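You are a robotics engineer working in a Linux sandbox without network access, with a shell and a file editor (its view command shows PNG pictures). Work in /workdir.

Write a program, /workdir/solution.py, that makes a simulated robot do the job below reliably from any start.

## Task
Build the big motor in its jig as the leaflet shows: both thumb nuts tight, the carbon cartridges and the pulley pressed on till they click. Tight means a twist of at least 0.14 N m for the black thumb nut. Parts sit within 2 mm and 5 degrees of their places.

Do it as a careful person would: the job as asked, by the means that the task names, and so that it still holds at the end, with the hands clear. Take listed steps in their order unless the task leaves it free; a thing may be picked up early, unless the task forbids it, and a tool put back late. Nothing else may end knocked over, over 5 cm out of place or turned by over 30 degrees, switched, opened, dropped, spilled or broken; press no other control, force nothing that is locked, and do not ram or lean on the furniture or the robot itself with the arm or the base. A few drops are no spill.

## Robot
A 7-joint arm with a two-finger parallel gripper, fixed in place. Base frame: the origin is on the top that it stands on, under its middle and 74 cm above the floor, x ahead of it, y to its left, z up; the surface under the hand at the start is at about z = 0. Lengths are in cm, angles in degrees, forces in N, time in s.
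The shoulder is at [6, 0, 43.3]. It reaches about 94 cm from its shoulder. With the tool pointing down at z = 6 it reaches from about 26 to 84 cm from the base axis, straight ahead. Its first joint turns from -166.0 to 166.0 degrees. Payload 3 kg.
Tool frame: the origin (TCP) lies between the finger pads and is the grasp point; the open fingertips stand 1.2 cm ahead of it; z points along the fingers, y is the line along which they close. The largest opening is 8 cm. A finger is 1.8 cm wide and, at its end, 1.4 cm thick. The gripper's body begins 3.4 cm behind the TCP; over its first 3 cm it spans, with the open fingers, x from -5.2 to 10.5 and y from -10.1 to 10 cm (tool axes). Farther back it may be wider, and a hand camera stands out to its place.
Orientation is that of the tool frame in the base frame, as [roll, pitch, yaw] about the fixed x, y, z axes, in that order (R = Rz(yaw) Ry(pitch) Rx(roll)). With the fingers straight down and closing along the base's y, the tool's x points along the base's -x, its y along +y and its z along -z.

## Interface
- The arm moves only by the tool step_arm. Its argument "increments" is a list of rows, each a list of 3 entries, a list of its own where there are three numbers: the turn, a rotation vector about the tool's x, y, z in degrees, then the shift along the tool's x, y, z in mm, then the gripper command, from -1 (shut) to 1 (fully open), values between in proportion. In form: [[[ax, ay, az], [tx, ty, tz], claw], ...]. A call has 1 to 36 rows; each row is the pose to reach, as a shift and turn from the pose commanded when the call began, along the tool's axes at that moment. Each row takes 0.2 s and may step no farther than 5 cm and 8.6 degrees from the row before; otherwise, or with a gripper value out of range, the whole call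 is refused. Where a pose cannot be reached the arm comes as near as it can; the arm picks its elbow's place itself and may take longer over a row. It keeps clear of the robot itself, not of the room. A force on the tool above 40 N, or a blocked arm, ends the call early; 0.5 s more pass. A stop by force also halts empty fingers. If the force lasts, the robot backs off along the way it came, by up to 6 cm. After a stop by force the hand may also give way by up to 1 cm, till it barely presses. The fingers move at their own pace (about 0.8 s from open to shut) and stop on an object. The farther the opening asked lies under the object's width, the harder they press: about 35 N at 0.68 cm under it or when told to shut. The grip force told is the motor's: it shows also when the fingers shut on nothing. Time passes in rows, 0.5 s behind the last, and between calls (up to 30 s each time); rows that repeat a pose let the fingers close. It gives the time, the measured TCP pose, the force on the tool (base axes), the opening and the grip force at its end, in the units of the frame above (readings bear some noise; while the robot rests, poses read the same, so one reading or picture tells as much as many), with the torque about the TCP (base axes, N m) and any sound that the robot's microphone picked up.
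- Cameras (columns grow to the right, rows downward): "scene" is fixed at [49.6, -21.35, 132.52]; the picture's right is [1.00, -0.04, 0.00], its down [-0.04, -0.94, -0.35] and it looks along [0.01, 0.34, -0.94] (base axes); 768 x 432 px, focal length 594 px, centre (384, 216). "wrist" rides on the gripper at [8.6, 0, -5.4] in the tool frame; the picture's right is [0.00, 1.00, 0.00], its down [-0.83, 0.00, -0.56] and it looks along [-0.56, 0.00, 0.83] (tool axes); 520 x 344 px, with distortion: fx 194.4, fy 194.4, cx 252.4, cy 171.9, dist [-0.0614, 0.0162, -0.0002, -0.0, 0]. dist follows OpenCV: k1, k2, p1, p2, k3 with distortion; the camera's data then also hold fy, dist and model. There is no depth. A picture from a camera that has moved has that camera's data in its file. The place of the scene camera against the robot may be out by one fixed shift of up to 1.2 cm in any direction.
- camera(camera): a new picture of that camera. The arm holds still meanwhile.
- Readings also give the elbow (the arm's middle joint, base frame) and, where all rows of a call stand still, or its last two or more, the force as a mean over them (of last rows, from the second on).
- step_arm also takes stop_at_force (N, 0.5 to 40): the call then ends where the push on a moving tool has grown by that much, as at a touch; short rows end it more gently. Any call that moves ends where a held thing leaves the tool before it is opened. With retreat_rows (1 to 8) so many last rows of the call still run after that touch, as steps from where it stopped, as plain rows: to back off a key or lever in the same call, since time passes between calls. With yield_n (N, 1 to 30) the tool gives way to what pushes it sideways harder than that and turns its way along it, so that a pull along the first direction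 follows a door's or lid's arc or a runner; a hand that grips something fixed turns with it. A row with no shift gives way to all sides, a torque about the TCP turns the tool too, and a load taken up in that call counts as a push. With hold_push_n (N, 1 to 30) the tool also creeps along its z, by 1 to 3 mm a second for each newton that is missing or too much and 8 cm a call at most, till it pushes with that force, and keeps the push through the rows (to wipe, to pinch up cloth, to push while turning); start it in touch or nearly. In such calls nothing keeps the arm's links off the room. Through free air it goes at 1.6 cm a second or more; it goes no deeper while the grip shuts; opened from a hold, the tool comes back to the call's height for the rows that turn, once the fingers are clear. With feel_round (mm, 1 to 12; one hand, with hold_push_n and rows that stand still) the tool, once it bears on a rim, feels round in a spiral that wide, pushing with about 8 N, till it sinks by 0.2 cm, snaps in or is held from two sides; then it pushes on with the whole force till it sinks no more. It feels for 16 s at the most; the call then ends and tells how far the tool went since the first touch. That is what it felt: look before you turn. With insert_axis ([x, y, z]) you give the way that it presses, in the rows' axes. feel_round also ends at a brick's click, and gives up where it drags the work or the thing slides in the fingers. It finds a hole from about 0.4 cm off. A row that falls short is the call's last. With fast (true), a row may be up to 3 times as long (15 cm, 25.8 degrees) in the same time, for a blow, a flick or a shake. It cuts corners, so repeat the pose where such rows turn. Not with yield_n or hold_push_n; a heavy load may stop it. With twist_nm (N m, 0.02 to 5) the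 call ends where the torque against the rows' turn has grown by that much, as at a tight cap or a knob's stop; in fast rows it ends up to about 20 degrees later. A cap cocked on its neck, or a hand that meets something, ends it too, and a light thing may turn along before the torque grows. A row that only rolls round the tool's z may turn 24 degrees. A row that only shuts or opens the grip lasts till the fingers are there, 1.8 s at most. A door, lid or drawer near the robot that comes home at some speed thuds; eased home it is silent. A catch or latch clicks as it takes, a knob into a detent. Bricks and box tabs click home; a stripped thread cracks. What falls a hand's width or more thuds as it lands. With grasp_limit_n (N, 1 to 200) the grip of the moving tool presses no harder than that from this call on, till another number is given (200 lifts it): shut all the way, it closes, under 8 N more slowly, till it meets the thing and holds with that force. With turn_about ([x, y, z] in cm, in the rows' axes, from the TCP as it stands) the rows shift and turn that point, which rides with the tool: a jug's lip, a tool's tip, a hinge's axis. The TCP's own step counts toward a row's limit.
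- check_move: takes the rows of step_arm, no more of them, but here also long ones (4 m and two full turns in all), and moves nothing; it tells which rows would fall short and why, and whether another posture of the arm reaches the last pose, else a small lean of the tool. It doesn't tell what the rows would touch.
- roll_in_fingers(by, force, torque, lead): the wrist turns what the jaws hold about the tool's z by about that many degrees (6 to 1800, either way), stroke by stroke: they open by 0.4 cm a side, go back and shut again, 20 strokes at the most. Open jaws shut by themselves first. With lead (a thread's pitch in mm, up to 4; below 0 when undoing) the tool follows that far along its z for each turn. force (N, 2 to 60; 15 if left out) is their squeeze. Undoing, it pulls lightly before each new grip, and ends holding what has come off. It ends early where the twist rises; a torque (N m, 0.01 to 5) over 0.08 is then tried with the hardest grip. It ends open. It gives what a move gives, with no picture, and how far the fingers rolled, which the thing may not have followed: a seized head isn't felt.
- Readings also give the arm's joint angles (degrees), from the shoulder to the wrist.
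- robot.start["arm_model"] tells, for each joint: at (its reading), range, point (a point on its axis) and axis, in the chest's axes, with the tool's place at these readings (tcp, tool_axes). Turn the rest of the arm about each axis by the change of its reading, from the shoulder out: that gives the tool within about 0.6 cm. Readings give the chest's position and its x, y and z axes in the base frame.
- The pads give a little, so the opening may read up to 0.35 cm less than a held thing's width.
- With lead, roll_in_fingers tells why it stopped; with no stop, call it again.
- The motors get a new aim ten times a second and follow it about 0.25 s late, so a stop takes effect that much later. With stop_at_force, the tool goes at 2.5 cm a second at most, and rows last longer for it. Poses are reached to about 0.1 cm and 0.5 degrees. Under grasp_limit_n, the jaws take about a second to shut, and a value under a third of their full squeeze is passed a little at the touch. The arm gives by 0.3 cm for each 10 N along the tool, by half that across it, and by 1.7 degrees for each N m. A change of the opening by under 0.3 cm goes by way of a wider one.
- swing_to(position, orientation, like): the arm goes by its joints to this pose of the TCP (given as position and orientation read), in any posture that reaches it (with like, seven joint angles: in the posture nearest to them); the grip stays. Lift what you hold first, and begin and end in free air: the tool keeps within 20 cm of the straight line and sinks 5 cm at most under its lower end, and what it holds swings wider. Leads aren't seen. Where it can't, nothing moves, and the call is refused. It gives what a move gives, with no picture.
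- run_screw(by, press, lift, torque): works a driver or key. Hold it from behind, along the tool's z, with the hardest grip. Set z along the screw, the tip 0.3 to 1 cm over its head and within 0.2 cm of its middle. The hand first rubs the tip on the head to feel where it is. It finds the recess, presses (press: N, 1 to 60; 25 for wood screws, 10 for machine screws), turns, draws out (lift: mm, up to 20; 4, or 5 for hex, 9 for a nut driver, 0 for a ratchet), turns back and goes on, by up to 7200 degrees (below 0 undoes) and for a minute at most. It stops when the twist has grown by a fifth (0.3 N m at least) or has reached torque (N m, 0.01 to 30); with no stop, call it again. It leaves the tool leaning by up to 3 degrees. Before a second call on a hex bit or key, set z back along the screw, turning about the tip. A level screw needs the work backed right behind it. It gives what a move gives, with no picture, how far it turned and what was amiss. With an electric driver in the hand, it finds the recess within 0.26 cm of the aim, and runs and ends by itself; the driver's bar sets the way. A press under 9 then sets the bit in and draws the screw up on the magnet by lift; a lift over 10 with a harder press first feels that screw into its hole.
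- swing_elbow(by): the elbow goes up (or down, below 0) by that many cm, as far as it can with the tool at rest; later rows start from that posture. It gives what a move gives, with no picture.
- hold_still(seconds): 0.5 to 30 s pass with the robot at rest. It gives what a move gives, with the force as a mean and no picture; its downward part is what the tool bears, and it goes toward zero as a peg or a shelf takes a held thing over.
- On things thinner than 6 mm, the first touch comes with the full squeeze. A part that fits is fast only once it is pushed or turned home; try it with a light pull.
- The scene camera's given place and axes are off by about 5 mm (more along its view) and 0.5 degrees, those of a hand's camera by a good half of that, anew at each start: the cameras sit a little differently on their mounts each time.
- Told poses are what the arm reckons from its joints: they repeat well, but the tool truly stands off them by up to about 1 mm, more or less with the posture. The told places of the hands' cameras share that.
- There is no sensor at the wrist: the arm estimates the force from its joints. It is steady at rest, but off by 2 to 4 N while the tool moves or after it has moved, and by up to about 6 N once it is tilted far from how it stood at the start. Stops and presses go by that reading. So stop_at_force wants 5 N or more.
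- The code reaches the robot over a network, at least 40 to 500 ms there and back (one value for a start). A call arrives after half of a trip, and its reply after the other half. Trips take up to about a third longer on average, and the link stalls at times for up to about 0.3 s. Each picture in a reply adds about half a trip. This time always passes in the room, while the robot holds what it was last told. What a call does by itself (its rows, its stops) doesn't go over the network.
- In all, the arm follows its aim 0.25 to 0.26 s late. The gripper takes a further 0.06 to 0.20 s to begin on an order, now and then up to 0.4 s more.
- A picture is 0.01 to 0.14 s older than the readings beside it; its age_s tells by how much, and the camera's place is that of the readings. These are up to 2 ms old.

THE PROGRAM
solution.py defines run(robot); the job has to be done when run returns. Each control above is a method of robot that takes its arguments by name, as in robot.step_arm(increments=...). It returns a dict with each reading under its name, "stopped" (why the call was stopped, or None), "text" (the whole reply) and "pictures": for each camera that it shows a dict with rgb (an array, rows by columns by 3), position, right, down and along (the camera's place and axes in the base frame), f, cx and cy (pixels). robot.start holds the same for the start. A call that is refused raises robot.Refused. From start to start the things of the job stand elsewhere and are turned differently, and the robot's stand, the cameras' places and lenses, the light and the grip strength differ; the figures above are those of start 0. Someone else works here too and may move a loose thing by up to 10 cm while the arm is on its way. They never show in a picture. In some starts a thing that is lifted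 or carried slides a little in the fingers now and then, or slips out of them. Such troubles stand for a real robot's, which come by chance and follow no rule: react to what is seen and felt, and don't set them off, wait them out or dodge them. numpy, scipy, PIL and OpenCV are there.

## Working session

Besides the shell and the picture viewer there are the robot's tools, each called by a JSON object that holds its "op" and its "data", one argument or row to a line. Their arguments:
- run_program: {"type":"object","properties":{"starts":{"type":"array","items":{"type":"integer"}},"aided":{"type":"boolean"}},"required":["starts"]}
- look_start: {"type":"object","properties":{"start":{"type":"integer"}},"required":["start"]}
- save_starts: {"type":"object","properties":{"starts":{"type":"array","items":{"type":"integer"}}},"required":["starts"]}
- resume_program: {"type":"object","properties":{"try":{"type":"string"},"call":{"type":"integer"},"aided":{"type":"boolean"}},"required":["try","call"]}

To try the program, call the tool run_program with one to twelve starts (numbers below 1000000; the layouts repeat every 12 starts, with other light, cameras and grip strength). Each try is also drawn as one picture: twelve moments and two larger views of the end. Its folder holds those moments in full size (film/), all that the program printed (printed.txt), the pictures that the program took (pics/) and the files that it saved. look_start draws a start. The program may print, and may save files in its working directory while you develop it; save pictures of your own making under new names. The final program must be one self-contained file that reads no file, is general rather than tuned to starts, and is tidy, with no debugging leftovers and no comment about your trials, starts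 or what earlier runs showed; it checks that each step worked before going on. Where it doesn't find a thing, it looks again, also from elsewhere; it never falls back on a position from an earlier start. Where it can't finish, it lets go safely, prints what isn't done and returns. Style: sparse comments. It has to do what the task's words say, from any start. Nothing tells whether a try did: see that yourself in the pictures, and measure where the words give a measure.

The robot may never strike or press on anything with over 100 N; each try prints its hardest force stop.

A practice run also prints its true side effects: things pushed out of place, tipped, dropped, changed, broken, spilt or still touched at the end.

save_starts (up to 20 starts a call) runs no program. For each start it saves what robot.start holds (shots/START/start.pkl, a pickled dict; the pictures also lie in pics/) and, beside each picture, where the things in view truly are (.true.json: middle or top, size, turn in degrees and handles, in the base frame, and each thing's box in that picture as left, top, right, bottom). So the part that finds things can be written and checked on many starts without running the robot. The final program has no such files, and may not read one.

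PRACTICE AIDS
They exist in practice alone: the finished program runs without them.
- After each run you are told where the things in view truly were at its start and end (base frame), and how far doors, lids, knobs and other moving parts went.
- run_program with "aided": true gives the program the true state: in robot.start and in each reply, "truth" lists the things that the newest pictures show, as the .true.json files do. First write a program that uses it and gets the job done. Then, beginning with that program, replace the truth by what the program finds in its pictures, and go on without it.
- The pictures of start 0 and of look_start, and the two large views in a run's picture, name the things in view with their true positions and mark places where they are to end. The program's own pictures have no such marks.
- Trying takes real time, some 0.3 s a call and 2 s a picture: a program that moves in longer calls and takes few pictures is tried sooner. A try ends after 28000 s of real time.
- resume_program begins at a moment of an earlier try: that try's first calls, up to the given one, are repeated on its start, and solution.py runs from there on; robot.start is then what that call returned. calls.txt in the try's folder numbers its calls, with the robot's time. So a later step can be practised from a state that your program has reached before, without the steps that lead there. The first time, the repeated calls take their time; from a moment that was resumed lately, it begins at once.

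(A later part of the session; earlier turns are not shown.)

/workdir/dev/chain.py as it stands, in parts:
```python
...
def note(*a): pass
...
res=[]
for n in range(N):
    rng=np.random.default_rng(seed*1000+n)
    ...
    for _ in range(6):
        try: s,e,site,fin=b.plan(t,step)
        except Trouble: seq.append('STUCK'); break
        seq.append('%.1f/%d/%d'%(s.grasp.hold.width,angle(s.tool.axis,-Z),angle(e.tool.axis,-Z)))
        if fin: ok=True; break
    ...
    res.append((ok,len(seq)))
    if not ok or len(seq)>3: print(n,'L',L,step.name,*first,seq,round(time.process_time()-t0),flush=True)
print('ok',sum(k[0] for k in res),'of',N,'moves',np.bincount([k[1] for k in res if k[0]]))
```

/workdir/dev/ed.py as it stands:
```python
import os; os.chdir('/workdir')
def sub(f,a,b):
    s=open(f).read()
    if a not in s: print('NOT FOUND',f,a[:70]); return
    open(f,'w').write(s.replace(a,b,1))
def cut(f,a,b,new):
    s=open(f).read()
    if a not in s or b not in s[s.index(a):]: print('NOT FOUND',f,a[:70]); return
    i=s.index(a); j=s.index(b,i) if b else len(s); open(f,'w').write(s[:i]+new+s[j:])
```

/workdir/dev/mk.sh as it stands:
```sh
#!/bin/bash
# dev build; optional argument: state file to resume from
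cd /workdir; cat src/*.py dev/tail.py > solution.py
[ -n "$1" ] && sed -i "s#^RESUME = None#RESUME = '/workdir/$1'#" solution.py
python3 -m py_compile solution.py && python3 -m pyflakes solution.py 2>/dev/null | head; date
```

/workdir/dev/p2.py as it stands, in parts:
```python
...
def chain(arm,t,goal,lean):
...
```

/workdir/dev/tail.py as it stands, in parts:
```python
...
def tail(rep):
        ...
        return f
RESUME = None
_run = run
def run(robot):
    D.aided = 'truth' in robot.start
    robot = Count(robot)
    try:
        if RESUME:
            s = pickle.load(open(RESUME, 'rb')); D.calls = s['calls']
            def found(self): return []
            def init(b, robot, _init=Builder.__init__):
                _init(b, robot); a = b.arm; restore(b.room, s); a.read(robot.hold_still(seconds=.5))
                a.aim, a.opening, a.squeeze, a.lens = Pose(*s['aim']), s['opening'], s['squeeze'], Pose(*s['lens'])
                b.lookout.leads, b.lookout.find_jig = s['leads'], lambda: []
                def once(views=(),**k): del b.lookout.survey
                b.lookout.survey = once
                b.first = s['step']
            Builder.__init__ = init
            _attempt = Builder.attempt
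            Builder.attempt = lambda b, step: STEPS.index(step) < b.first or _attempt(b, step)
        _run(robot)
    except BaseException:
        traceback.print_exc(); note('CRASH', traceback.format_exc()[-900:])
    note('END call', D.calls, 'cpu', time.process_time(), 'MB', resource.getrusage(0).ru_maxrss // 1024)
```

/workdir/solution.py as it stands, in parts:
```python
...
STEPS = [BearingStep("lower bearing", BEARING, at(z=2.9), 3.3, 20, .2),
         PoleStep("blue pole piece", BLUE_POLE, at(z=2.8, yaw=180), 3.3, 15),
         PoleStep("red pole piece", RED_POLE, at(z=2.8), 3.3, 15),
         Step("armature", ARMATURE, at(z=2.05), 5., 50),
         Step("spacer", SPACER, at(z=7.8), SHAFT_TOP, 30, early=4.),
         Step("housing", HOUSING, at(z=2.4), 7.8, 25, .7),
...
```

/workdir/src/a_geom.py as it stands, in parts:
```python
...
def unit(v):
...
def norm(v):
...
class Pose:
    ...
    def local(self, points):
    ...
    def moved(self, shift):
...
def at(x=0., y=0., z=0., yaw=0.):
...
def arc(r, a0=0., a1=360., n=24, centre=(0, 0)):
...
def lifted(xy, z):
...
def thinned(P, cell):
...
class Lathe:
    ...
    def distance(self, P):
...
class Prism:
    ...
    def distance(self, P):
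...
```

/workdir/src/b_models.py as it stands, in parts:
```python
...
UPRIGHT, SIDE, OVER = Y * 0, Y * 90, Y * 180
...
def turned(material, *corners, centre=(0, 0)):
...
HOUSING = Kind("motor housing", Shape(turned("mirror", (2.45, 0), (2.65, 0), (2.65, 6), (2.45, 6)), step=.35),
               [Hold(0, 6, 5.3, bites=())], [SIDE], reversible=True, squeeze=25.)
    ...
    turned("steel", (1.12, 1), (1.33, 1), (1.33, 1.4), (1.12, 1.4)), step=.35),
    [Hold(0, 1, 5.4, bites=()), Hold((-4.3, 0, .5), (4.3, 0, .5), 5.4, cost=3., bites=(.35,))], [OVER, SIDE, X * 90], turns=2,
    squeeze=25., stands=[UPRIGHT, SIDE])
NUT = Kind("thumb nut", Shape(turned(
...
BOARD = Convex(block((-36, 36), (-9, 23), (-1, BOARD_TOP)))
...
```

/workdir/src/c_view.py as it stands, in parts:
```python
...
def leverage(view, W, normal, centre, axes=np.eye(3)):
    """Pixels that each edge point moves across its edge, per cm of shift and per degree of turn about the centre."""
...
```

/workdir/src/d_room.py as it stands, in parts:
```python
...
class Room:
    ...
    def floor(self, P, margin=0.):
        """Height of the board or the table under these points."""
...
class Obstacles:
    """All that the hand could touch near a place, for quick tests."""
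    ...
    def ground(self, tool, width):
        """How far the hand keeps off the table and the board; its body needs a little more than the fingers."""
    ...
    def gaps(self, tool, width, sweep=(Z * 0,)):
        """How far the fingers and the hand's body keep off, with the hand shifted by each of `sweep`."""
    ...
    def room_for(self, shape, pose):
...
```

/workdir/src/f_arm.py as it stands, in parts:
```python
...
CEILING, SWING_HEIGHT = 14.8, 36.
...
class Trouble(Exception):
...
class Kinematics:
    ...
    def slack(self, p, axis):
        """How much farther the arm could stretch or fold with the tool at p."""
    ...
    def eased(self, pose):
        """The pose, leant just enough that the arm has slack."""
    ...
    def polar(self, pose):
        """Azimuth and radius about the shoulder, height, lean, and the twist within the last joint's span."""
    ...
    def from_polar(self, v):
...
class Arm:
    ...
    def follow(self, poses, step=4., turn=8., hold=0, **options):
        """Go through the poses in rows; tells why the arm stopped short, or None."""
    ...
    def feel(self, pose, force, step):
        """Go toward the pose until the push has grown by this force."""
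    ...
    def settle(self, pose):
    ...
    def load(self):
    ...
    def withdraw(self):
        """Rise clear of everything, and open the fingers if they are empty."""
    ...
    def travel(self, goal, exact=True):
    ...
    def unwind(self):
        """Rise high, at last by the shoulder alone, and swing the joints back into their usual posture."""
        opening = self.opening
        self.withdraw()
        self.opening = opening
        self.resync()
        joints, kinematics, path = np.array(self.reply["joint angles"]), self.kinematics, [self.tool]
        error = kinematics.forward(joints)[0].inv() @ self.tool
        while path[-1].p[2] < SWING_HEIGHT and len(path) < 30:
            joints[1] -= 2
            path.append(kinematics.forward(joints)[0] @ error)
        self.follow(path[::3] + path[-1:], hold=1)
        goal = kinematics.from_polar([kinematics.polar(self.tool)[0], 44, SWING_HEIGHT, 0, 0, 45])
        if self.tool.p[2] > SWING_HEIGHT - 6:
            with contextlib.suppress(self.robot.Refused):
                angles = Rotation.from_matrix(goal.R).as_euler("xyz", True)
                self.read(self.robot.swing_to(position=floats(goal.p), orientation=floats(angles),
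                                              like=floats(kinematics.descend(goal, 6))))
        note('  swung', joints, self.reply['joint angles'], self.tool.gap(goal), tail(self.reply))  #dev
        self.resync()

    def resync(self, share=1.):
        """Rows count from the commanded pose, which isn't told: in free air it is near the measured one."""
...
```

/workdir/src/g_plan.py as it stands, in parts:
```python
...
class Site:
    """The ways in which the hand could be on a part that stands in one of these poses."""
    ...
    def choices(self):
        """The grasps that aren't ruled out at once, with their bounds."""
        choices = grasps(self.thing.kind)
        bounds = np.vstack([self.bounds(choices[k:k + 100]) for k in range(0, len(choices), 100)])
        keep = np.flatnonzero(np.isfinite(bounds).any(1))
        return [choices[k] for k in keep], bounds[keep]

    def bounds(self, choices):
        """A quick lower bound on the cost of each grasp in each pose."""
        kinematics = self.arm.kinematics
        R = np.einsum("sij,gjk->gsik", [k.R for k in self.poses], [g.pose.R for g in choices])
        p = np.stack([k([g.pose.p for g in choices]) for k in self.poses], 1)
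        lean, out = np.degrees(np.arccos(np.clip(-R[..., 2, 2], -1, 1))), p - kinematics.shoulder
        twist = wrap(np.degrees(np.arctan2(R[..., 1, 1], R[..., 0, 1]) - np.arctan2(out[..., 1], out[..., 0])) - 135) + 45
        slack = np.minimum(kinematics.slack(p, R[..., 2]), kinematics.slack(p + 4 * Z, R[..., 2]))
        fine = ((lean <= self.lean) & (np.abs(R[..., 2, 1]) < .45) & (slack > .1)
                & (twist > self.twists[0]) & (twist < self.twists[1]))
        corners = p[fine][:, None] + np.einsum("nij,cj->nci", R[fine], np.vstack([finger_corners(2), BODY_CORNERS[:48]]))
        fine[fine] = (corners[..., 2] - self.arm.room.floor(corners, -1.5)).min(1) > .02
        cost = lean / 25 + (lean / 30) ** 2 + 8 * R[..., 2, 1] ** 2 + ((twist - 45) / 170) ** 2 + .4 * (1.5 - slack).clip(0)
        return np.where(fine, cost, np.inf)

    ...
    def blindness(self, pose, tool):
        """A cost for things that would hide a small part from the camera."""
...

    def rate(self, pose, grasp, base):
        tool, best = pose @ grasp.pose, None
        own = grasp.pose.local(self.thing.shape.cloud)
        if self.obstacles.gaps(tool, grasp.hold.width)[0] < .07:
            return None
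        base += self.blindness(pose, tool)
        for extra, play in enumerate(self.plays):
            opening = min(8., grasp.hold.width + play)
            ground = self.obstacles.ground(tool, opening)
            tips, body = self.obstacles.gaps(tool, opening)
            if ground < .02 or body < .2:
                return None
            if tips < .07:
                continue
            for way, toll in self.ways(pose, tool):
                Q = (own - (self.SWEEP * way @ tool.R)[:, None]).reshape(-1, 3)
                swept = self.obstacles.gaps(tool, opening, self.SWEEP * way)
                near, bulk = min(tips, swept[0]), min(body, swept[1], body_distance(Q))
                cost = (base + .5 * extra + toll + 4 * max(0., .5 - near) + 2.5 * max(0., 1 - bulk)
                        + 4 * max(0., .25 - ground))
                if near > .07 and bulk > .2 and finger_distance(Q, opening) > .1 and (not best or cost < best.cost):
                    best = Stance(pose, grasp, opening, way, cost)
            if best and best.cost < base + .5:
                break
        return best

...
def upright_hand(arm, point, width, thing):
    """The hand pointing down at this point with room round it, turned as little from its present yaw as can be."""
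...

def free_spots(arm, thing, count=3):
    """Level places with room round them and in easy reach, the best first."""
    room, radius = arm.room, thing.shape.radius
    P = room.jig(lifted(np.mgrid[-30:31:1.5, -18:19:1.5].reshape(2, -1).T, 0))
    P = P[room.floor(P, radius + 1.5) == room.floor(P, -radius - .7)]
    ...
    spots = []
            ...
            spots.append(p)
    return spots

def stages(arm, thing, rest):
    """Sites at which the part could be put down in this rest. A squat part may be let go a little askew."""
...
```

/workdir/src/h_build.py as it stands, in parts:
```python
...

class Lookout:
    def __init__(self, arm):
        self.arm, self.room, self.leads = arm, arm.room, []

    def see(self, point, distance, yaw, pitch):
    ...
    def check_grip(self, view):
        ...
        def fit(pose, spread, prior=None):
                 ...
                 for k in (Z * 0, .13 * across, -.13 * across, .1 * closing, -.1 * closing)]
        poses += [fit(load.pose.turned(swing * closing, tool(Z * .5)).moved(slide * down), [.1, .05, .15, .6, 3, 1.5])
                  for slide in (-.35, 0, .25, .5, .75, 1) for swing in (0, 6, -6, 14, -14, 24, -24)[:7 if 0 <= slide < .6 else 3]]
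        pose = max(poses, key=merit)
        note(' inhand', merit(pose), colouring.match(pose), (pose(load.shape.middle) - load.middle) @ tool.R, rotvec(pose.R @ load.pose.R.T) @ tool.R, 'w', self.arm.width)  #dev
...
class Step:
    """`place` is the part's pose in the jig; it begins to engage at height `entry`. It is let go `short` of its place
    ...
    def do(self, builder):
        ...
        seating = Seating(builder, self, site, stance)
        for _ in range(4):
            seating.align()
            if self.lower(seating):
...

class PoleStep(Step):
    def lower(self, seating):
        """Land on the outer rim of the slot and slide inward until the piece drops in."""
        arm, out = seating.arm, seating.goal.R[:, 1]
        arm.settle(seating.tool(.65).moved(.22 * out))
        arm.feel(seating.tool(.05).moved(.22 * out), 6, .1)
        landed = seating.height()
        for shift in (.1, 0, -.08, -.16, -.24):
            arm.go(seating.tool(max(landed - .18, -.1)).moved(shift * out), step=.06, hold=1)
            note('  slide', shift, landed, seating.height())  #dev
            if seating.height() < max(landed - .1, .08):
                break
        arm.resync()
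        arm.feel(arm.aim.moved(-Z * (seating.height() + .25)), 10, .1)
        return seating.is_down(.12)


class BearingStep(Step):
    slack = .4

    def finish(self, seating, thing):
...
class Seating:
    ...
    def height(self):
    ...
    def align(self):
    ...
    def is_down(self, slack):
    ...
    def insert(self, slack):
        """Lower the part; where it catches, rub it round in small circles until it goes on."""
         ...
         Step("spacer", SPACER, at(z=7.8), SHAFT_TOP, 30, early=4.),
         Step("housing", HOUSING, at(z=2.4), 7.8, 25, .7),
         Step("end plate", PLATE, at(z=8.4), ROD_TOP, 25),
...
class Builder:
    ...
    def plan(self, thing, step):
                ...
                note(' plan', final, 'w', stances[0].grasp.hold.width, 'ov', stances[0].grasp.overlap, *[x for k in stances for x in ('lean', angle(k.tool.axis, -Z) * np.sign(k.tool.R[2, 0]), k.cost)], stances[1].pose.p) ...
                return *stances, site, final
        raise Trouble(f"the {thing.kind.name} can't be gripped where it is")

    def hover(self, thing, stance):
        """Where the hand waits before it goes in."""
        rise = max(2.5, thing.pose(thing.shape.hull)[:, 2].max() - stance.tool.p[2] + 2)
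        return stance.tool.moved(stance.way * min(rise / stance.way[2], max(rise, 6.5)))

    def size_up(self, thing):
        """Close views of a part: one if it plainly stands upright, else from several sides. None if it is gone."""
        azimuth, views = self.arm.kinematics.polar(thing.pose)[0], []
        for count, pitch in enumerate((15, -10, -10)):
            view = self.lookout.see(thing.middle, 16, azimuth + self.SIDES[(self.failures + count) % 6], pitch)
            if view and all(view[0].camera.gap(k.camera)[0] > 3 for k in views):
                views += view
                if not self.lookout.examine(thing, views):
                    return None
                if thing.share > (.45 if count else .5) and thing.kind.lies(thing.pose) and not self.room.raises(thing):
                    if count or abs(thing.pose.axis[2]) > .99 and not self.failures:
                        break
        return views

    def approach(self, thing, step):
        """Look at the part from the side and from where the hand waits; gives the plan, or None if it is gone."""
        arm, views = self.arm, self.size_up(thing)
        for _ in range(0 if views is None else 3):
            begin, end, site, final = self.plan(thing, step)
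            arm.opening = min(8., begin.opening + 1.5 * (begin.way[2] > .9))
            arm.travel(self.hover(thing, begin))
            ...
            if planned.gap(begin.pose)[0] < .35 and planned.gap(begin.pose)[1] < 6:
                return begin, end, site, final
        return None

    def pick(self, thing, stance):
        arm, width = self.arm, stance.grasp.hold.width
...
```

```bash
cd /workdir; python3 - <<'E'
import sys; sys.path.insert(0,'dev')
from ed import *
H,G,F,B='src/h_build.py','src/g_plan.py','src/f_arm.py','src/b_models.py'
cut(H,'class PoleStep(Step):','class BearingStep','''class PoleStep(Step):
    def lower(self, seating):
        """Land on the outer rim of the slot and rub inward until the piece drops in, by three millimetres."""
        arm, (side, out, _) = seating.arm, seating.goal.R.T
        arm.settle(seating.tool(.65).moved(.22 * out))
        arm.feel(seating.tool(.05).moved(.22 * out), 6, .1)
        landed, level = seating.height(), arm.tool.p[2]
        for shift in (.1, .03, -.04, -.11, -.18, -.25):
            centre = seating.tool(max(landed - .18, -.1)).moved(shift * out)
            arm.follow([centre.moved(k * side) for k in (0, .15, -.15, 0)], step=.08, hold=1)
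            note('  slide', shift, landed, seating.height())  #dev
            if seating.height() < max(landed - .12, .08):
                break
        arm.resync()
        arm.feel(arm.aim.moved(-Z * (seating.height() + .25)), 10, .1)
        note('  drop', level - arm.tool.p[2])  #dev
        return seating.is_down(.3 if level - arm.tool.p[2] > .23 else .12)


''')
sub(H,'Step("housing", HOUSING, at(z=2.4), 7.8, 25, .7)','Step("housing", HOUSING, at(z=2.4), 7.8, 25, 1.45)')
sub(H,'''        poses += [fit(load.pose.turned(swing * closing, tool(Z * .5)).moved(slide * down), [.1, .05, .15, .6, 3, 1.5])
                  for slide in (-.35, 0, .25, .5, .75, 1) for swing in (0, 6, -6, 14, -14, 24, -24)[:7 if 0 <= slide < .6 else 3]]
''','''        for slide, swings in self.SHIFTS:
            poses += [fit(load.pose.turned(k * closing, tool(Z * .5)).moved(slide * down), [.1, .05, .15, .6, 3, 1.5])
                      for k in (0, *swings, *np.negative(swings))]
''')
sub(H,'''class Lookout:
''','''class Lookout:
    SHIFTS = [(-.35, [6]), (0, [3, 6, 9, 12, 15, 19, 24]), (.25, [4, 8, 14, 24]), (.5, [6, 14, 24]), (.75, [6]), (1, [6])]

''')
sub(B,'''[OVER, SIDE, X * 90], turns=2,
    squeeze=25., stands=[UPRIGHT, SIDE])''','''[OVER, SIDE, X * 90], turns=2,
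    squeeze=33., stands=[UPRIGHT, SIDE])''')
# lever cost at the place in the motor
sub(G,'''        base += self.blindness(pose, tool)
''','''        base += self.blindness(pose, tool) + self.upward * self.leverage(pose, tool)
''')
sub(G,'''    def rate(self, pose, grasp, base):''','''    def leverage(self, pose, tool):
        """A cost for a grip about which a push from below would swing the part."""
        return 2 * max(0., abs(np.cross(tool.R[:, 1], Z) @ (tool(Z * .5) - pose(self.thing.shape.middle))) - .8)

    def rate(self, pose, grasp, base):''')
sub(G,'''        bounds = np.vstack([self.bounds(choices[k:k + 100]) for k in range(0, len(choices), 100)])
''','''        bounds = self.bounds(choices)
''')
sub(G,'''        kinematics = self.arm.kinematics
        R = np.einsum''','''        if len(choices) > 100:
            return np.vstack([self.bounds(choices[k:k + 100]) for k in range(0, len(choices), 100)])
        kinematics = self.arm.kinematics
        R = np.einsum''')
cut(F,'''        """Rise high, at last by the shoulder alone''','''        if self.tool.p[2] > SWING_HEIGHT - 6:''','''        """Rise high, at last in an arc about the shoulder, and swing the joints back into their usual posture."""
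        kinematics, opening = self.kinematics, self.opening
        joints = np.array(self.reply["joint angles"])  #dev
        self.withdraw()
        self.opening = opening
        self.resync()
        side, path = unit(np.cross(self.tool.p - kinematics.shoulder, Z)), [self.tool]
        while path[-1].p[2] < SWING_HEIGHT:
            path.append(path[-1].turned(4 * side, kinematics.shoulder))
        self.follow(path, hold=1)
        goal = kinematics.from_polar([kinematics.polar(self.tool)[0], 44, SWING_HEIGHT, 0, 0, 45])
''')
cut(G,'def free_spots(','def stages(','''def appeal(arm, thing, P):
    """How much room the part would have at these places, and how good they are with the arm's reach counted in."""
    cloud = thinned(Obstacles(arm.room, arm.room.jig.p, 60, [thing]).cloud, 1.)
    room = np.array([(np.hypot(*(cloud - p)[:, :2].T) - .3 * cloud[:, 2].clip(0, 12)).min() for p in P]) - thing.shape.radius
    reach = np.abs(np.hypot(*(P - arm.kinematics.shoulder)[:, :2].T) - 48)
    return room, room.clip(None, 7) - .3 * (reach - 7).clip(0) - .03 * np.hypot(*(P - thing.middle)[:, :2].T)


def free_spots(arm, thing, count=3):
    """Level places with room round them and in easy reach, the best first."""
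    room, radius, spots = arm.room, thing.shape.radius, []
    P = room.jig(lifted(np.mgrid[-30:31:1.5, -18:19:1.5].reshape(2, -1).T, 0))
    P = P[room.floor(P, radius + 1.5) == room.floor(P, -radius - .7)]
    clear, merit = appeal(arm, thing, P)
    for p in P[np.argsort(-merit)][clear[np.argsort(-merit)] > 1]:
        if len(spots) < count and all(norm(p - k) > 8 for k in spots):
            spots.append(p)
    return spots


def way_out(arm, thing, tool):
    """The best shift by which the shut fingers could draw a part out of a tight place, or None."""
    room, obstacles = arm.room, Obstacles(arm.room, thing.middle, without=[thing])
    least, shifts = min(obstacles.room_for(thing.shape, thing.pose), .25) - .15, []

    def free(shift):
        P, level = thing.pose(thing.shape.hull) + shift, room.floor(thing.middle)
        tips, body = obstacles.gaps(tool.moved(shift), 0.)
        return (obstacles.room_for(thing.shape, thing.pose.moved(shift)) > least and tips > .1 and body > .3
                and room.floor(P, -.15).max() == level == room.floor(thing.middle + shift))

    for way in lifted(arc(1, 0, 345, 24), 0):
        shifts += list(itertools.takewhile(free, way * np.arange(0, 6.1, .5)[:, None]))[4:]
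    if not shifts:
        return None
    P = thing.middle + shifts
    ledge = np.abs(BOARD.distance(room.jig.local(P) * (1, 1, 0))).clip(None, thing.shape.radius + 2)
    return shifts[np.argmax(appeal(arm, thing, P)[1] + ledge * (room.floor(P) < 1))]


''')
sub(H,'''                return *stances, site, final
        raise Trouble(f"the {thing.kind.name} can't be gripped where it is")
''','''                return *stances, site, final
        return None

    def drag(self, thing):
        """Press lightly on a part that the fingers can't get round, and draw it to where there is more room."""
        arm, P = self.arm, thing.pose(thing.shape.cloud)
        top = P[np.argmax(P[:, 2] - .5 * np.hypot(*(P - thing.middle)[:, :2].T))]
        tool = arm.kinematics.eased(upright_hand(arm, top + Z * 1.2, 0., thing))
        shift = way_out(arm, thing, tool)
        note(' drag', top, shift)  #dev
        if shift is None:
            raise Trouble(f"the {thing.kind.name} can't be gripped where it is")
        arm.opening = 0.
        arm.travel(tool.moved(Z * 2.5))
        arm.feel(tool.moved(-Z * .6), 5, .15)
        begin = arm.tool.p
        arm.shift(-Z * .12)
        arm.feel(arm.aim.moved(shift), 15, .3)
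        thing.pose = thing.pose.moved((arm.tool.p - begin) * (1, 1, 0))
        note(' dragged', begin - tool.p, arm.tool.p - begin, arm.force)  #dev
        arm.withdraw()
''')
sub(H,'''            begin, end, site, final = self.plan(thing, step)
            arm.opening''','''            plan = self.plan(thing, step)
            if not plan:
                if thing.misses:
                    self.drag(thing)
                return None
            begin, end, site, final = plan
            arm.opening''')
sub(H,'''                return begin, end, site, final
        return None

    def pick''','''                return plan
        return None

    def pick''')
sub(H,'''gives the plan, or None if it is gone."""''','''gives the plan, or None to try again."""''')
sub('dev/chain.py','''        try: s,e,site,fin=b.plan(t,step)
        except Trouble: seq.append('STUCK'); break
''','''        plan=b.plan(t,step)
        if not plan:
            P=t.pose(t.shape.cloud); top=P[np.argmax(P[:,2]-.5*np.hypot(*(P-t.middle)[:,:2].T))]
            shift=way_out(b.arm,t,b.arm.kinematics.eased(upright_hand(b.arm,top+Z*1.2,0.,t)))
            if shift is None: seq.append('STUCK'); break
            seq.append('DRAG%s'%shift.round(1)); t.pose=t.pose.moved(shift); continue
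        s,e,site,fin=plan
''')
sub('dev/chain.py',"if not ok or len(seq)>3:","if not ok or len(seq)>3 or 'DRAG' in str(seq):")
E
grep -n "^def arc" -A5 src/a_geom.py; grep -n "^class Convex" -A22 src/a_geom.py; (python3 dev/chain.py 11 60 > /tmp/c1.txt 2>&1 &) ; timeout 570 python3 dev/chain.py 12 60; cat /tmp/c1.txt
```

```text
96:def arc(r, a0=0., a1=360., n=24, centre=(0, 0)):
97-    a = np.radians(np.linspace(a0, a1, n, endpoint=abs(a1 - a0) < 360))
98-    return np.column_stack([np.cos(a), np.sin(a)]) * np.reshape(r, (-1, 1)) + centre
99-
100-
101-def rectangle(dx, dy, centre=(0, 0)):
283:class Convex:
284-    def __init__(self, corners):
285-        self.corners = np.array(corners, float)
286-        self.planes = np.unique(ConvexHull(self.corners).equations.round(5), axis=0)
287-
288-    def distance(self, P):
289-        return (P @ self.planes[:, :3].T + self.planes[:, 3]).max(-1)
290-
291-    def hides(self, P, eye, margin):
292-        a = P @ self.planes[:, :3].T + self.planes[:, 3] - margin
293-        b = self.planes[:, :3] @ eye + self.planes[:, 3] - margin
294-        t = a / np.where(np.abs(a - b) < 1e-9, 1e-9, a - b)
295-        return np.where(a > b, t, 0).max(1).clip(0) < np.where(a < b, t, 1).min(1).clip(None, 1)
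296-
297-    def rims(self, step):
298-        on = np.abs(self.corners @ self.planes[:, :3].T + self.planes[:, 3]) < 1e-3
299-        pairs = itertools.combinations(range(len(on)), 2)
300-        return np.vstack([spaced(*self.corners[[i, j]], step) for i, j in pairs if (on[i] & on[j]).sum() > 1])
301-
302-
303-def block(xs, ys, zs):
304-    return list(itertools.product(xs, ys, zs))
37 L 2 first thumb nut [0. 0. 1.] [ -7.6 -11.2   0.7] 0.9 ['DRAG[-5.2 -3.   0. ]', '2.0/0/0'] 59
40 L 7 second carbon cartridge [-0.98  0.    0.21] [29.9  6.8  2.4] 1.0 ['DRAG[-3.   5.2  0. ]', 'DRAG[-5.2  3.   0. ]', '1.2/15/65'] 4
ok 60 of 60 moves [ 0 27 26  7]
1 L 6 impeller [-0.  0. -1.] [19.1 25.5  0.9] 1.0 ['STUCK'] 2
16 L 3 first carbon cartridge [-1.  0.  0.] [ 1.1 -5.8  2.4] 0.3 ['STUCK'] 5
27 L 2 first thumb nut [-0.  0. -1.] [-12.  -10.2   0.7] 1.0 ['2.0/0/0', '2.0/48/31', '2.0/48/31', '2.0/0/0'] 7
49 L 6 spacer [-1.  0.  0.] [-31.    8.9   2.4] 1.0 ['1.3/0/0', '1.3/0/0', '1.3/0/0', '1.3/30/59'] 8
ok 58 of 60 moves [ 0 26 19 11  2]
```

```bash
cd /workdir; sed -e 's/^for n in range(N):/for n in [16]:/' -e "s/if shift is None: seq.append('STUCK'); break/tool=upright_hand(b.arm,top+Z*1.2,0.,t); e=b.arm.kinematics.eased(tool); print(tool.p,b.arm.kinematics.polar(tool),e.gap(tool),Obstacles(room,t.middle,without=[t]).gaps(e,0.),Obstacles(room,t.middle,without=[t]).gaps(tool,0.),room.jig.p,room.jig.yaw); break/" dev/chain.py > /tmp/ch.py; python3 /tmp/ch.py 11 1
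```

```text
[52.10159318 14.82476486  4.16      ] [  17.81120946   48.4330082     4.16          0.            0.
 -107.81120946] (0.0, 0.0) (np.float64(0.8752351435720996), np.float64(0.10159317794175127)) (np.float64(0.8752351435720996), np.float64(0.10159317794175127)) [51.  20.5  0. ] 0.0
16 L 3 first carbon cartridge [-1.  0.  0.] [ 1.1 -5.8  2.4] 0.3 [] 5
ok 0 of 1 moves []
```

```bash
cd /workdir; python3 - <<'E'
import sys; sys.path.insert(0,'dev')
from ed import *
H,G='src/h_build.py','src/g_plan.py'
cut(G,'def way_out(','def stages(','''def fingertip_poses(arm, point, obstacles):
    """Poses in which the shut fingers come down on this point with the hand clear, the most upright first."""
    for pitch in (0, 20, -20, 40, -40):
        found = []
        for R in (pointing(yaw, pitch) for yaw in range(0, 360, 10)):
            tool = Pose(point - R @ (-.9 * np.sign(pitch) * np.sign(R[2, 0] * pitch), 0, 1.2), R)
            gap = min(*obstacles.gaps(tool, 0., np.vstack([Z * 0, Site.SWEEP * Z])), obstacles.ground(tool, 0.))
            if gap > .25 and arm.kinematics.slack(tool.p, tool.axis) > 1 and abs(arm.kinematics.polar(tool)[5] - 45) < 150:
                found.append((gap, tool))
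        yield from (tool for _, tool in sorted(found, key=lambda k: -k[0])[:3])


def way_out(arm, thing):
    """A pose for the shut fingers on top of a part in a tight place, and the shift that draws it out; or None."""
    room, obstacles, cloud = arm.room, Obstacles(arm.room, thing.middle, without=[thing]), thing.pose(thing.shape.cloud)
    top = cloud[np.argmax(cloud[:, 2] - .5 * np.hypot(*(cloud - thing.middle)[:, :2].T))]
    least, level = min(obstacles.room_for(thing.shape, thing.pose), .25) - .15, room.floor(thing.middle)

    def free(shift):
        tips, body = obstacles.gaps(tool.moved(shift), 0.)
        return (obstacles.room_for(thing.shape, thing.pose.moved(shift)) > least and tips > .1 and body > .2
                and room.floor(cloud + shift, -.15).max() == level == room.floor(thing.middle + shift))

    for tool in fingertip_poses(arm, top, obstacles):
        shifts = [k for way in lifted(arc(1), 0)
                  for k in list(itertools.takewhile(free, way * np.arange(0, 6.1, .5)[:, None]))[4:]]
        if shifts:
            P = thing.middle + shifts
            ledge = BOARD.distance(room.jig.local(P) * (1, 1, 0)).clip(0, thing.shape.radius + 2)
            return tool, shifts[np.argmax(appeal(arm, thing, P)[1] + ledge)]
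    return None


''')
sub(G,"(-.9 * np.sign(pitch) * np.sign(R[2, 0] * pitch), 0, 1.2)","(-.9 * np.sign(pitch), 0, 1.2)")
cut(H,'''        arm, P = self.arm, thing.pose(thing.shape.cloud)
        top =''','''        arm.opening = 0.
''','''        arm, plan = self.arm, way_out(self.arm, thing)
        if not plan:
            raise Trouble(f"the {thing.kind.name} can't be gripped where it is")
        tool, shift = plan
        note(' drag', tool.p, tool.axis, shift)  #dev
''')
cut('dev/chain.py','            P=t.pose(t.shape.cloud); top','            seq.append(\'DRAG','''            out=way_out(b.arm,t)
            if out is None: seq.append('STUCK'); break
            shift=out[1]
''')
E
sed -e 's/^for n in range(N):/for n in [1,16]:/' dev/chain.py > /tmp/ch.py; python3 /tmp/ch.py 11 2; python3 - <<'E'
import sys; sys.path.insert(0,'/workdir/dev')
from rl import *
print(pointing(0,20)[2,0], pointing(0,20)@np.array([-.9,0,1.2]),pointing(0,20)@np.array([.9,0,1.2]))
E
dev/mk.sh runs/025_start73/state174.pkl; python3 dev/lint.py
```

```text
1 L 6 impeller [-0.  0. -1.] [19.1 25.5  0.9] 1.0 ['STUCK'] 2
16 L 3 first carbon cartridge [-1.  0.  0.] [ 1.1 -5.8  2.4] 0.3 ['DRAG[ 5.2 -3.   0. ]', '1.2/12/24', '1.2/29/48'] 7
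ok 1 of 2 moves [0 0 0 1]
0.3420201433256687 [ 0.43529919  0.         -1.43544927] [-1.25614753  0.         -0.81981302]
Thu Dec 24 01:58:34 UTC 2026
```

```bash
cd /workdir; python3 - <<'E'
import sys; sys.path.insert(0,'dev')
from ed import *
sub('dev/tail.py','RESUME = None\n','RESUME = None\nLAST = 99\n')
sub('dev/tail.py','STEPS.index(step) < b.first or _attempt','not b.first <= STEPS.index(step) <= LAST or _attempt')
sub('dev/mk.sh','python3 -m py_compile','[ -n "$2" ] && sed -i "s#^LAST = 99#LAST = $2#" solution.py\npython3 -m py_compile')
E
dev/mk.sh runs/025_start73/state174.pkl 6; grep -n "^LAST\|^RESUME" solution.py
```

```text
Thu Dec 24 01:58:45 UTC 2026
2521:RESUME = '/workdir/runs/025_start73/state174.pkl'
2522:LAST = 6
```

{"op": "resume_program", "data": {
  "try": "025_start73",
  "call": 174,
  "aided": true
}}

```text
start 73: the program ran to its end; ended at 868 s after 335 calls; force stops 0; side effects: none; picture: runs/026_start73/film.png
truly, at the start (base frame, cm): red pole piece middle [47.3, 7.0, 0.6], turned -3.0 degrees; blue pole piece middle [10.4, 22.3, 3.9], turned 165.0 degrees; ball bearing middle [33.5, 16.0, 3.0], turned 0.0 degrees; ball bearing middle [58.5, 16.0, 3.0], turned 0.0 degrees; armature middle [27.9, 33.4, 7.3], turned -147.0 degrees; steel motor housing middle [34.5, 8.1, 3.0], turned 43.0 degrees; brass spacer middle [37.9, 25.3, 2.6], turned -167.0 degrees; motor end plate middle [49.0, 33.5, 2.5], turned 165.0 degrees; white impeller middle [57.3, 8.5, 0.9], turned 135.0 degrees; black thumb nut middle [56.5, 40.7, 2.5], turned 79.0 degrees; black thumb nut middle [79.5, 24.2, 2.5], turned 32.0 degrees; carbon cartridge middle [40.8, 27.8, 3.3], turned 142.0 degrees; carbon cartridge middle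 [55.7, 22.3, 3.3], turned 23.0 degrees; brass pulley middle [73.9, 36.4, 2.5], turned 97.0 degrees; motor end bell middle [46.0, 20.5, 6.2], turned 0.0 degrees
truly, at the end (base frame, cm): ball bearing middle [58.5, 16.0, 3.0], turned 0.0 degrees; armature middle [46.1, 20.5, 7.5], turned 176.0 degrees; steel motor housing middle [46.0, 20.5, 5.4], turned 45.0 degrees; brass spacer middle [46.1, 20.5, 8.6], turned 144.0 degrees; motor end plate middle [46.1, 20.4, 9.1], turned 0.0 degrees; white impeller middle [57.3, 8.5, 0.9], turned 135.0 degrees; black thumb nut middle [56.5, 40.7, 2.5], turned 79.0 degrees; black thumb nut middle [79.5, 24.2, 2.5], turned 32.0 degrees; carbon cartridge middle [40.8, 27.8, 3.3], turned 142.0 degrees; carbon cartridge middle [55.7, 22.3, 3.3], turned 23.0 degrees; brass pulley middle [73.9, 36.4, 2.5], turned 97.0 degrees; motor end bell middle [46.0, 20.5, 6.2], turned 0.0 degrees; big motor board middle [46.0, 27.5, 2.6], turned 0.0 degrees; leaflet middle [43.4, 56.4, 13.3], turned 0.0 degrees
The motor is built.
```

```bash
cd /workdir; grep -v -E "study|anchor" runs/026_start73/log.txt | cut -c1-140 | head -120
```

```text
STEP 1 blue pole piece call 175 t 289.20 cpu 0.64 MB 105 [14, 10, 0, 156, 11, 24, -165] #-1
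 exam [0.02 0.03 0.00] tilt 89.97 q 0.86 h 0.77 0.77 120 last [0.00 -0.00 0.00] #0
 exam [0.02 0.05 -0.01] tilt 89.98 q 0.86 h 0.78 0.90 51 last [0.01 0.01 0.00] #1
 drag [39.76 7.68 2.72] [0.00 0.00 -1.00] [1.55 -5.80 0.00] #1
 dragged [0.03 0.03 -0.58] [1.56 -5.78 -0.16] [-0.10 2.70 2.40] #1
 gone blue pole piece [41.19 3.09 0.61] -0.05 3.56 #9
 found blue pole piece [40.72 4.78 0.59] 90.01 0.81 #9
 exam [-4.16 -0.22 0.02] tilt 89.99 q 0.90 h 0.87 0.87 142 last [-0.00 -0.00 0.00] #10
 exam [4.17 0.19 0.06] tilt 89.95 q 0.90 h 0.82 0.75 121 last [-0.00 0.01 -0.00] #11
 plan False w 3.48 ov 1.36 lean 48.05 6.40 lean -42.00 3.64 [67.65 1.02 -0.06] #11
 exam [-4.21 -0.16 -0.00] tilt 90.06 q 0.90 h 0.77 0.79 150 last [-0.01 0.03 -0.00] #12
 grip [0.02 -0.04 -0.01] 3.46 3.48 [2.00 0.30 2.90] #12
 inhand 1.46 0.96 [-0.03 -0.02 0.04] [-0.00 0.18 -0.00] w 3.46 #13
 put [0.02 0.03 0.01] [-0.60 -0.60 3.30] #13
 exam [0.05 -0.06 0.02] tilt 0.40 q 0.93 h 0.80 0.80 123 last [0.00 -0.00 0.00] #14
 plan True w 0.77 ov 1.20 lean 0.40 0.38 lean 0.00 0.55 [45.99 20.45 2.74] #14
 exam [0.01 0.02 0.04] tilt 0.09 q 0.90 h 0.77 0.77 161 last [0.00 0.01 0.00] #15
 grip [-0.04 0.02 -0.02] 0.78 0.77 [-0.70 -0.10 3.90] #15
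 inhand 1.32 0.96 [0.10 0.05 0.01] [0.58 -0.30 5.54] w 0.74 #16
 inhand 1.29 0.88 [-0.00 -0.01 0.00] [0.15 -0.05 0.17] w 0.74 #17
 inhand 1.41 0.89 [0.02 -0.00 -0.01] [0.16 0.11 0.10] w 0.74 #18
  slide 0.10 0.39 0.39 #18
  slide 0.03 0.39 0.39 #18
  slide -0.04 0.39 0.38 #18
  slide -0.11 0.39 0.17 #18
  drop 0.30 #18
 inhand 1.38 0.89 [-0.01 -0.00 -0.00] [0.15 -0.02 -0.20] w 0.74 #19
  down? 0.08 0.30 #19
 verify 108 [-0.02 0.07 0.04] 0.59 [-0.08 0.05 0.28] 0.60 [-0.03 0.06 0.80] 0.41 q [0.56 0.67] #20
  TRUE [0.11 0.13 0.06] 180.00 180 #20
STEP 2 red pole piece call 290 t 500.00 cpu 47.23 MB 241 [35, 17, -8, 147, 10, 16, 11] #20
 exam [0.04 -0.00 0.02] tilt 89.94 q 0.79 h 0.87 0.86 102 last [-0.00 -0.00 0.00] #21
 exam [0.26 4.21 -0.01] tilt 90.09 q 0.76 h 0.87 0.89 82 last [-0.00 0.01 0.00] #22
 plan False w 3.58 ov 0.56 lean -30.09 4.48 lean 60.00 7.34 [45.86 2.45 -0.06] #22
 exam [-0.31 -4.22 -0.01] tilt 89.43 q 0.75 h 0.81 0.86 151 last [-0.02 -0.03 0.01] #23
 grip [-0.06 0.05 0.00] 3.55 3.58 [0.80 -0.80 2.20] #23
 inhand 1.20 0.77 [-0.03 0.06 -0.03] [-0.13 0.37 0.49] w 3.55 #24
 put [-0.03 0.01 0.09] [1.10 0.00 3.60] #24
 exam [0.01 0.00 -0.10] tilt 0.03 q 0.78 h 0.83 0.82 141 last [0.00 -0.00 0.00] #25
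 plan True w 0.77 ov 1.20 lean -0.03 0.06 lean 0.00 0.76 [45.99 20.45 2.74] #25
 exam [-0.02 0.06 -0.00] tilt 0.12 q 0.78 h 0.75 0.71 161 last [0.00 -0.00 0.00] #26
 grip [-0.06 0.00 -0.01] 0.79 0.77 [1.50 1.50 2.20] #26
 inhand 1.46 0.92 [-0.02 0.07 -0.01] [0.40 0.61 -0.37] w 0.78 #27
 inhand 1.31 0.88 [0.02 0.00 -0.01] [0.31 0.07 0.23] w 0.78 #28
  slide 0.10 0.37 0.37 #28
  slide 0.03 0.37 0.36 #28
  slide -0.04 0.37 0.16 #28
  drop 0.30 #28
 inhand 1.27 0.86 [-0.03 0.01 0.01] [0.13 -1.71 0.03] w 0.78 #29
  down? 0.03 0.30 #29
 verify 109 [0.02 -0.03 0.04] 0.61 [0.06 -0.03 0.27] 0.60 [0.03 -0.03 0.80] 0.44 q [0.53 0.67] #30
  TRUE [-0.10 -0.04 0.06] 1.00 0 #30
STEP 3 armature call 354 t 613.80 cpu 60.40 MB 241 [-45, 49, 66, 138, -72, 46, -103] #30
 exam [0.02 -0.01 0.00] tilt 0.22 q 0.76 h 0.86 0.86 201 last [0.00 -0.00 0.00] #31
 plan True w 0.80 ov 1.75 lean -0.22 0.01 lean 0.00 0.00 [45.99 20.45 1.99] #31
 exam [-0.00 0.00 0.03] tilt 0.22 q 0.74 h 0.82 0.78 229 last [-0.01 0.01 -0.00] #32
 grip [-0.02 -0.01 0.01] 0.76 0.80 [1.00 1.50 2.90] #32
 inhand 1.44 0.81 [0.01 0.04 0.02] [-0.01 0.04 0.04] w 0.76 #33
 inhand 1.38 0.75 [0.00 0.01 0.00] [-0.25 0.25 0.01] w 0.76 #34
  stop 0.09 [-0.20 -0.30 -0.10] #34
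 inhand 1.34 0.73 [0.07 0.00 0.01] [0.07 0.95 -0.03] w 0.76 #35
  down? 0.06 0.20 #35
 verify 197 [-0.01 -0.07 -0.02] 0.75 [0.00 -0.05 0.29] 0.49 [0.05 -0.06 0.72] 0.35 q [0.59 0.88] #36
  TRUE [0.01 0.05 0.05] 176.00 0 #36
STEP 4 spacer call 390 t 668.40 cpu 68.95 MB 242 [-46, 43, 63, 140, -70, 40, 4] #36
 exam [-0.00 -0.03 -0.01] tilt 0.02 q 0.75 h 0.75 0.75 62 last [-0.00 -0.00 -0.00] #37
 plan True w 1.28 ov 0.76 lean -0.02 0.46 lean 0.00 1.82 [45.99 20.45 7.74] #37
 exam [-0.02 0.02 0.01] tilt 0.02 q 0.73 h 0.68 0.64 76 last [-0.00 0.01 -0.00] #38
 grip [0.02 0.04 0.01] 1.24 1.28 [0.60 0.90 1.40] #38
 inhand 1.12 0.76 [-0.04 0.02 0.02] [-0.05 -1.02 -0.00] w 1.24 #39
 shaft [0.01 -0.00 0.00] #39
  stop -0.06 [0.30 1.80 1.90] #39
 inhand 0.84 0.50 [-0.02 0.00 -0.05] [-0.01 1.15 -0.00] w 1.24 #40
  down? -0.04 0.20 #40
 verify 48 [0.02 -0.01 -0.00] 0.55 [0.02 -0.01 0.40] 0.42 [0.02 -0.00 0.81] 0.43 q [0.42 0.28] #41
  TRUE [0.01 -0.05 0.06] 143.00 0 #41
STEP 5 housing call 417 t 712.20 cpu 72.94 MB 243 [-42, 40, 61, 140, -64, 38, 21] #41
 exam [-0.05 -0.02 -0.04] tilt 0.23 q 0.66 h 0.83 0.83 228 last [-0.00 0.00 -0.00] #42
 plan True w 5.30 ov 1.20 lean -0.23 0.29 lean 0.00 1.83 [45.99 20.45 3.79] #42
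 exam [-0.01 0.04 -0.01] tilt 0.18 q 0.61 h 0.69 0.66 296 last [-0.00 0.03 -0.01] #43
 grip [-0.02 0.01 0.04] 5.23 5.30 [0.20 -0.20 2.30] #43
 inhand 1.18 0.64 [-0.05 0.03 0.04] [0.11 0.06 -0.00] w 5.23 #44
 inhand 1.13 0.58 [0.00 0.00 0.00] [-0.00 0.08 0.05] w 5.23 #45
  stop -0.01 [1.20 0.20 1.10] #45
 inhand 1.18 0.58 [-0.03 0.01 0.01] [-0.11 -0.08 0.02] w 5.23 #46
  down? -0.04 0.20 #46
 verify 177 [0.00 0.04 -0.11] 0.77 [-0.03 -0.01 0.32] 0.52 [-0.02 -0.04 0.64] 0.42 q [0.28 0.18] #47
  TRUE [0.00 0.05 0.06] 45.00 0 #47
STEP 6 end plate call 449 t 766.90 cpu 81.81 MB 243 [-97, -28, 132, 142, 50, 27, -68] #47
  swung [-97.20 -28.00 132.00 142.30 50.40 27.40 -68.50] [26.4, -13.0, 0.7, 144.5, -0.1, 48.4, -45.1] (0.009710228845699715, 0.2746801547547
 exam [-0.03 0.01 -0.04] tilt 0.14 q 0.78 h 0.78 0.78 409 last [-0.00 0.00 -0.00] #48
 plan True w 5.40 ov 0.76 lean -0.14 1.54 lean 0.00 2.37 [45.99 20.45 8.34] #48
 exam [-0.01 -0.02 0.07] tilt 0.37 q 0.69 h 0.76 0.78 487 last [-0.00 -0.00 -0.00] #49
 grip [0.01 0.02 -0.01] 5.39 5.40 [0.60 0.30 2.00] #49
 inhand 1.18 0.61 [-0.01 0.00 0.01] [0.10 -0.14 0.02] w 5.39 #50
 inhand 1.24 0.65 [0.01 -0.01 -0.01] [0.12 0.10 -0.03] w 5.39 #51
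  stop 0.93 [1.00 -0.80 3.10] #51
 inhand 1.17 0.58 [-0.00 0.00 -0.00] [-0.00 -0.01 0.02] w 5.39 #52
  down? 0.94 0.20 #52
 inhand 1.25 0.65 [0.00 -0.00 -0.00] [-0.03 0.04 -0.01] w 5.39 #53
  stop -0.01 [-0.80 0.60 2.90] #53
 inhand 1.13 0.56 [-0.00 0.00 0.00] [0.06 -0.14 -0.13] w 5.39 #54
  down? -0.00 0.20 #54
 verify 350 [0.05 -0.06 -0.00] 0.74 [-0.01 -0.01 0.26] 0.49 [0.11 0.10 0.70] 0.37 q [0.72 0.29] #55
  TRUE [0.11 -0.05 0.06] 0.00 0 #55
END call 509 cpu 100.24 MB 245 #55
```

```bash
cd /workdir; for r in runs/022* runs/023* runs/025*; do awk '/^STEP/{p=($3=="end")} p' $r/log.txt | grep -E "^  stop|rubbed|down\?" | awk '{printf "%s %s; ", $1, $2}' | sed "s/^/${r##*start}: /" | cut -c1-300; echo; done | grep stop; echo; for n in lower armature spacer upper thumb carbon impeller pulley; do echo "== $n"; for r in runs/023* runs/025*; do awk -v n=$n '/^STEP/{p=($3==n||$4==n)} p' $r/log.txt | grep -E "^  stop|rubbed|down\?" | awk '{printf "%s %s; ", substr($1,1,1), $2}' | sed "s/^/${r##*start}: /" | cut -c1-200; echo; done | grep -E "r 0|d.*d.*d" ; done
```

```text
50: stop 0.94; down? 0.95; stop 0.85; rubbed 0.07; stop 0.03; down? 0.00; 
61: stop 1.04; down? 1.02; stop 0.10; down? 0.09; 
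63: stop 1.00; down? 1.00; stop 0.97; rubbed 0.07; stop 0.04; down? 0.06; 
64: stop 0.10; down? 0.08; 
65: stop 0.14; down? 0.11; 
71: stop 0.94; down? 0.94; stop 0.87; rubbed 0.07; stop 0.02; down? 0.03; 
74: stop -0.01; down? -0.02; 
75: stop 1.78; rubbed 0.21; stop 1.09; down? 1.02; stop 1.78; rubbed 0.07; stop 1.03; down? 1.00; stop 1.84; down? 1.75; stop 1.79; down? 1.74; stop 0.02; down? 0.04; 
76: stop 0.99; down? 0.96; stop 0.99; rubbed 0.07; stop 0.09; down? 0.06; 
77: stop 0.96; rubbed 0.07; stop 0.46; rubbed 0.07; stop 0.25; rubbed 0.21; stop -0.05; down? 0.43; stop 0.95; down? 1.01; stop -0.01; down? 0.30; stop 1.05; rubbed 0.14; stop 0.36; down? 0.39; stop 0.06; down? 0.09; 
78: stop 1.03; down? 1.03; stop 0.08; down? 0.09; 
79: stop 0.86; rubbed 0.07; stop -0.01; down? -0.00; 
80: stop 0.02; down? 0.05; 
81: stop 1.87; rubbed 0.07; stop 0.44; down? 0.41; stop 0.06; down? 0.09; 
82: stop 0.04; down? 0.05; 
83: stop -0.01; down? 0.03; 

== lower
== armature
== spacer
== upper
64: s 2.46; d 2.44; s 2.54; d 2.47; s 2.62; d 2.49; s 2.60; d 2.50; s 0.12; d 0.12; 
== thumb
74: s 0.58; r 0.07; s 0.04; d 0.04; s 0.01; d 0.01; 
80: s 0.70; r 0.07; s 0.07; d 0.06; s 0.10; d 0.05; 
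== carbon
80: s 0.60; d 0.89; s 0.43; d 0.81; s 0.43; d -0.04; s 0.54; d 0.57; 
82: s 0.52; d 0.86; s 0.51; d 0.90; s 0.46; d 0.46; s 0.45; d 0.46; 
== impeller
75: s 2.78; r 0.07; s -0.09; d -0.09; 
77: s 2.79; d 2.72; s 2.85; r 0.14; s -0.08; d -0.04; 
83: s 1.82; r 0.14; s -0.05; d -0.05; 
== pulley
83: s 0.84; r 0.07; s 0.01; d 0.04; 
```

```bash
cd /workdir; python3 - <<'E'
import sys; sys.path.insert(0,'dev')
from ed import *
H='src/h_build.py'
sub(H,"arm.feel(tool.moved(-Z * .6), 5, .15)","arm.feel(tool.moved(-Z * (self.arm.room.floor(thing.middle) + 1.4 - tool.p[2]) * -1), 5, .15)")
sub(H,"arm.feel(tool.moved(-Z * (self.arm.room.floor(thing.middle) + 1.4 - tool.p[2]) * -1), 5, .15)","arm.feel(tool.moved(Z * max(-1.2, self.room.floor(thing.middle) + 1.5 - tool.p[2])), 5, .15)")
sub(H,"""        for _ in range(4):
            seating.align()""","""        for _ in range(5):
            seating.align()""")
E
dev/mk.sh; python3 dev/lint.py; (timeout 500 python3 dev/toy.py 0 3 .15 .1 > /tmp/t0.txt 2>&1 &); timeout 500 python3 dev/toy.py 6 4 .15 .1 2>&1 | tail -12; sleep 20; tail -12 /tmp/t0.txt
```

```text
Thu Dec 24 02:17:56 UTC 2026
lower bearing: the ball bearing slipped out of the fingers.
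blue pole piece: the blue pole piece slipped out of the fingers.
blue pole piece: the blue pole piece slipped out of the fingers.
blue pole piece: the blue pole piece slipped out of the fingers.
blue pole piece: the blue pole piece slipped out of the fingers.
blue pole piece: the blue pole piece slipped out of the fingers.
blue pole piece: the blue pole piece slipped out of the fingers.
Not done: blue pole piece, red pole piece, armature, spacer, housing, end plate, upper bearing, first thumb nut, second thumb nut, first thumb nut tight, second thumb nut tight, first carbon cartridge, second carbon cartridge, impeller, pulley
L 6 t 454 cpu 231 fitted 1
```

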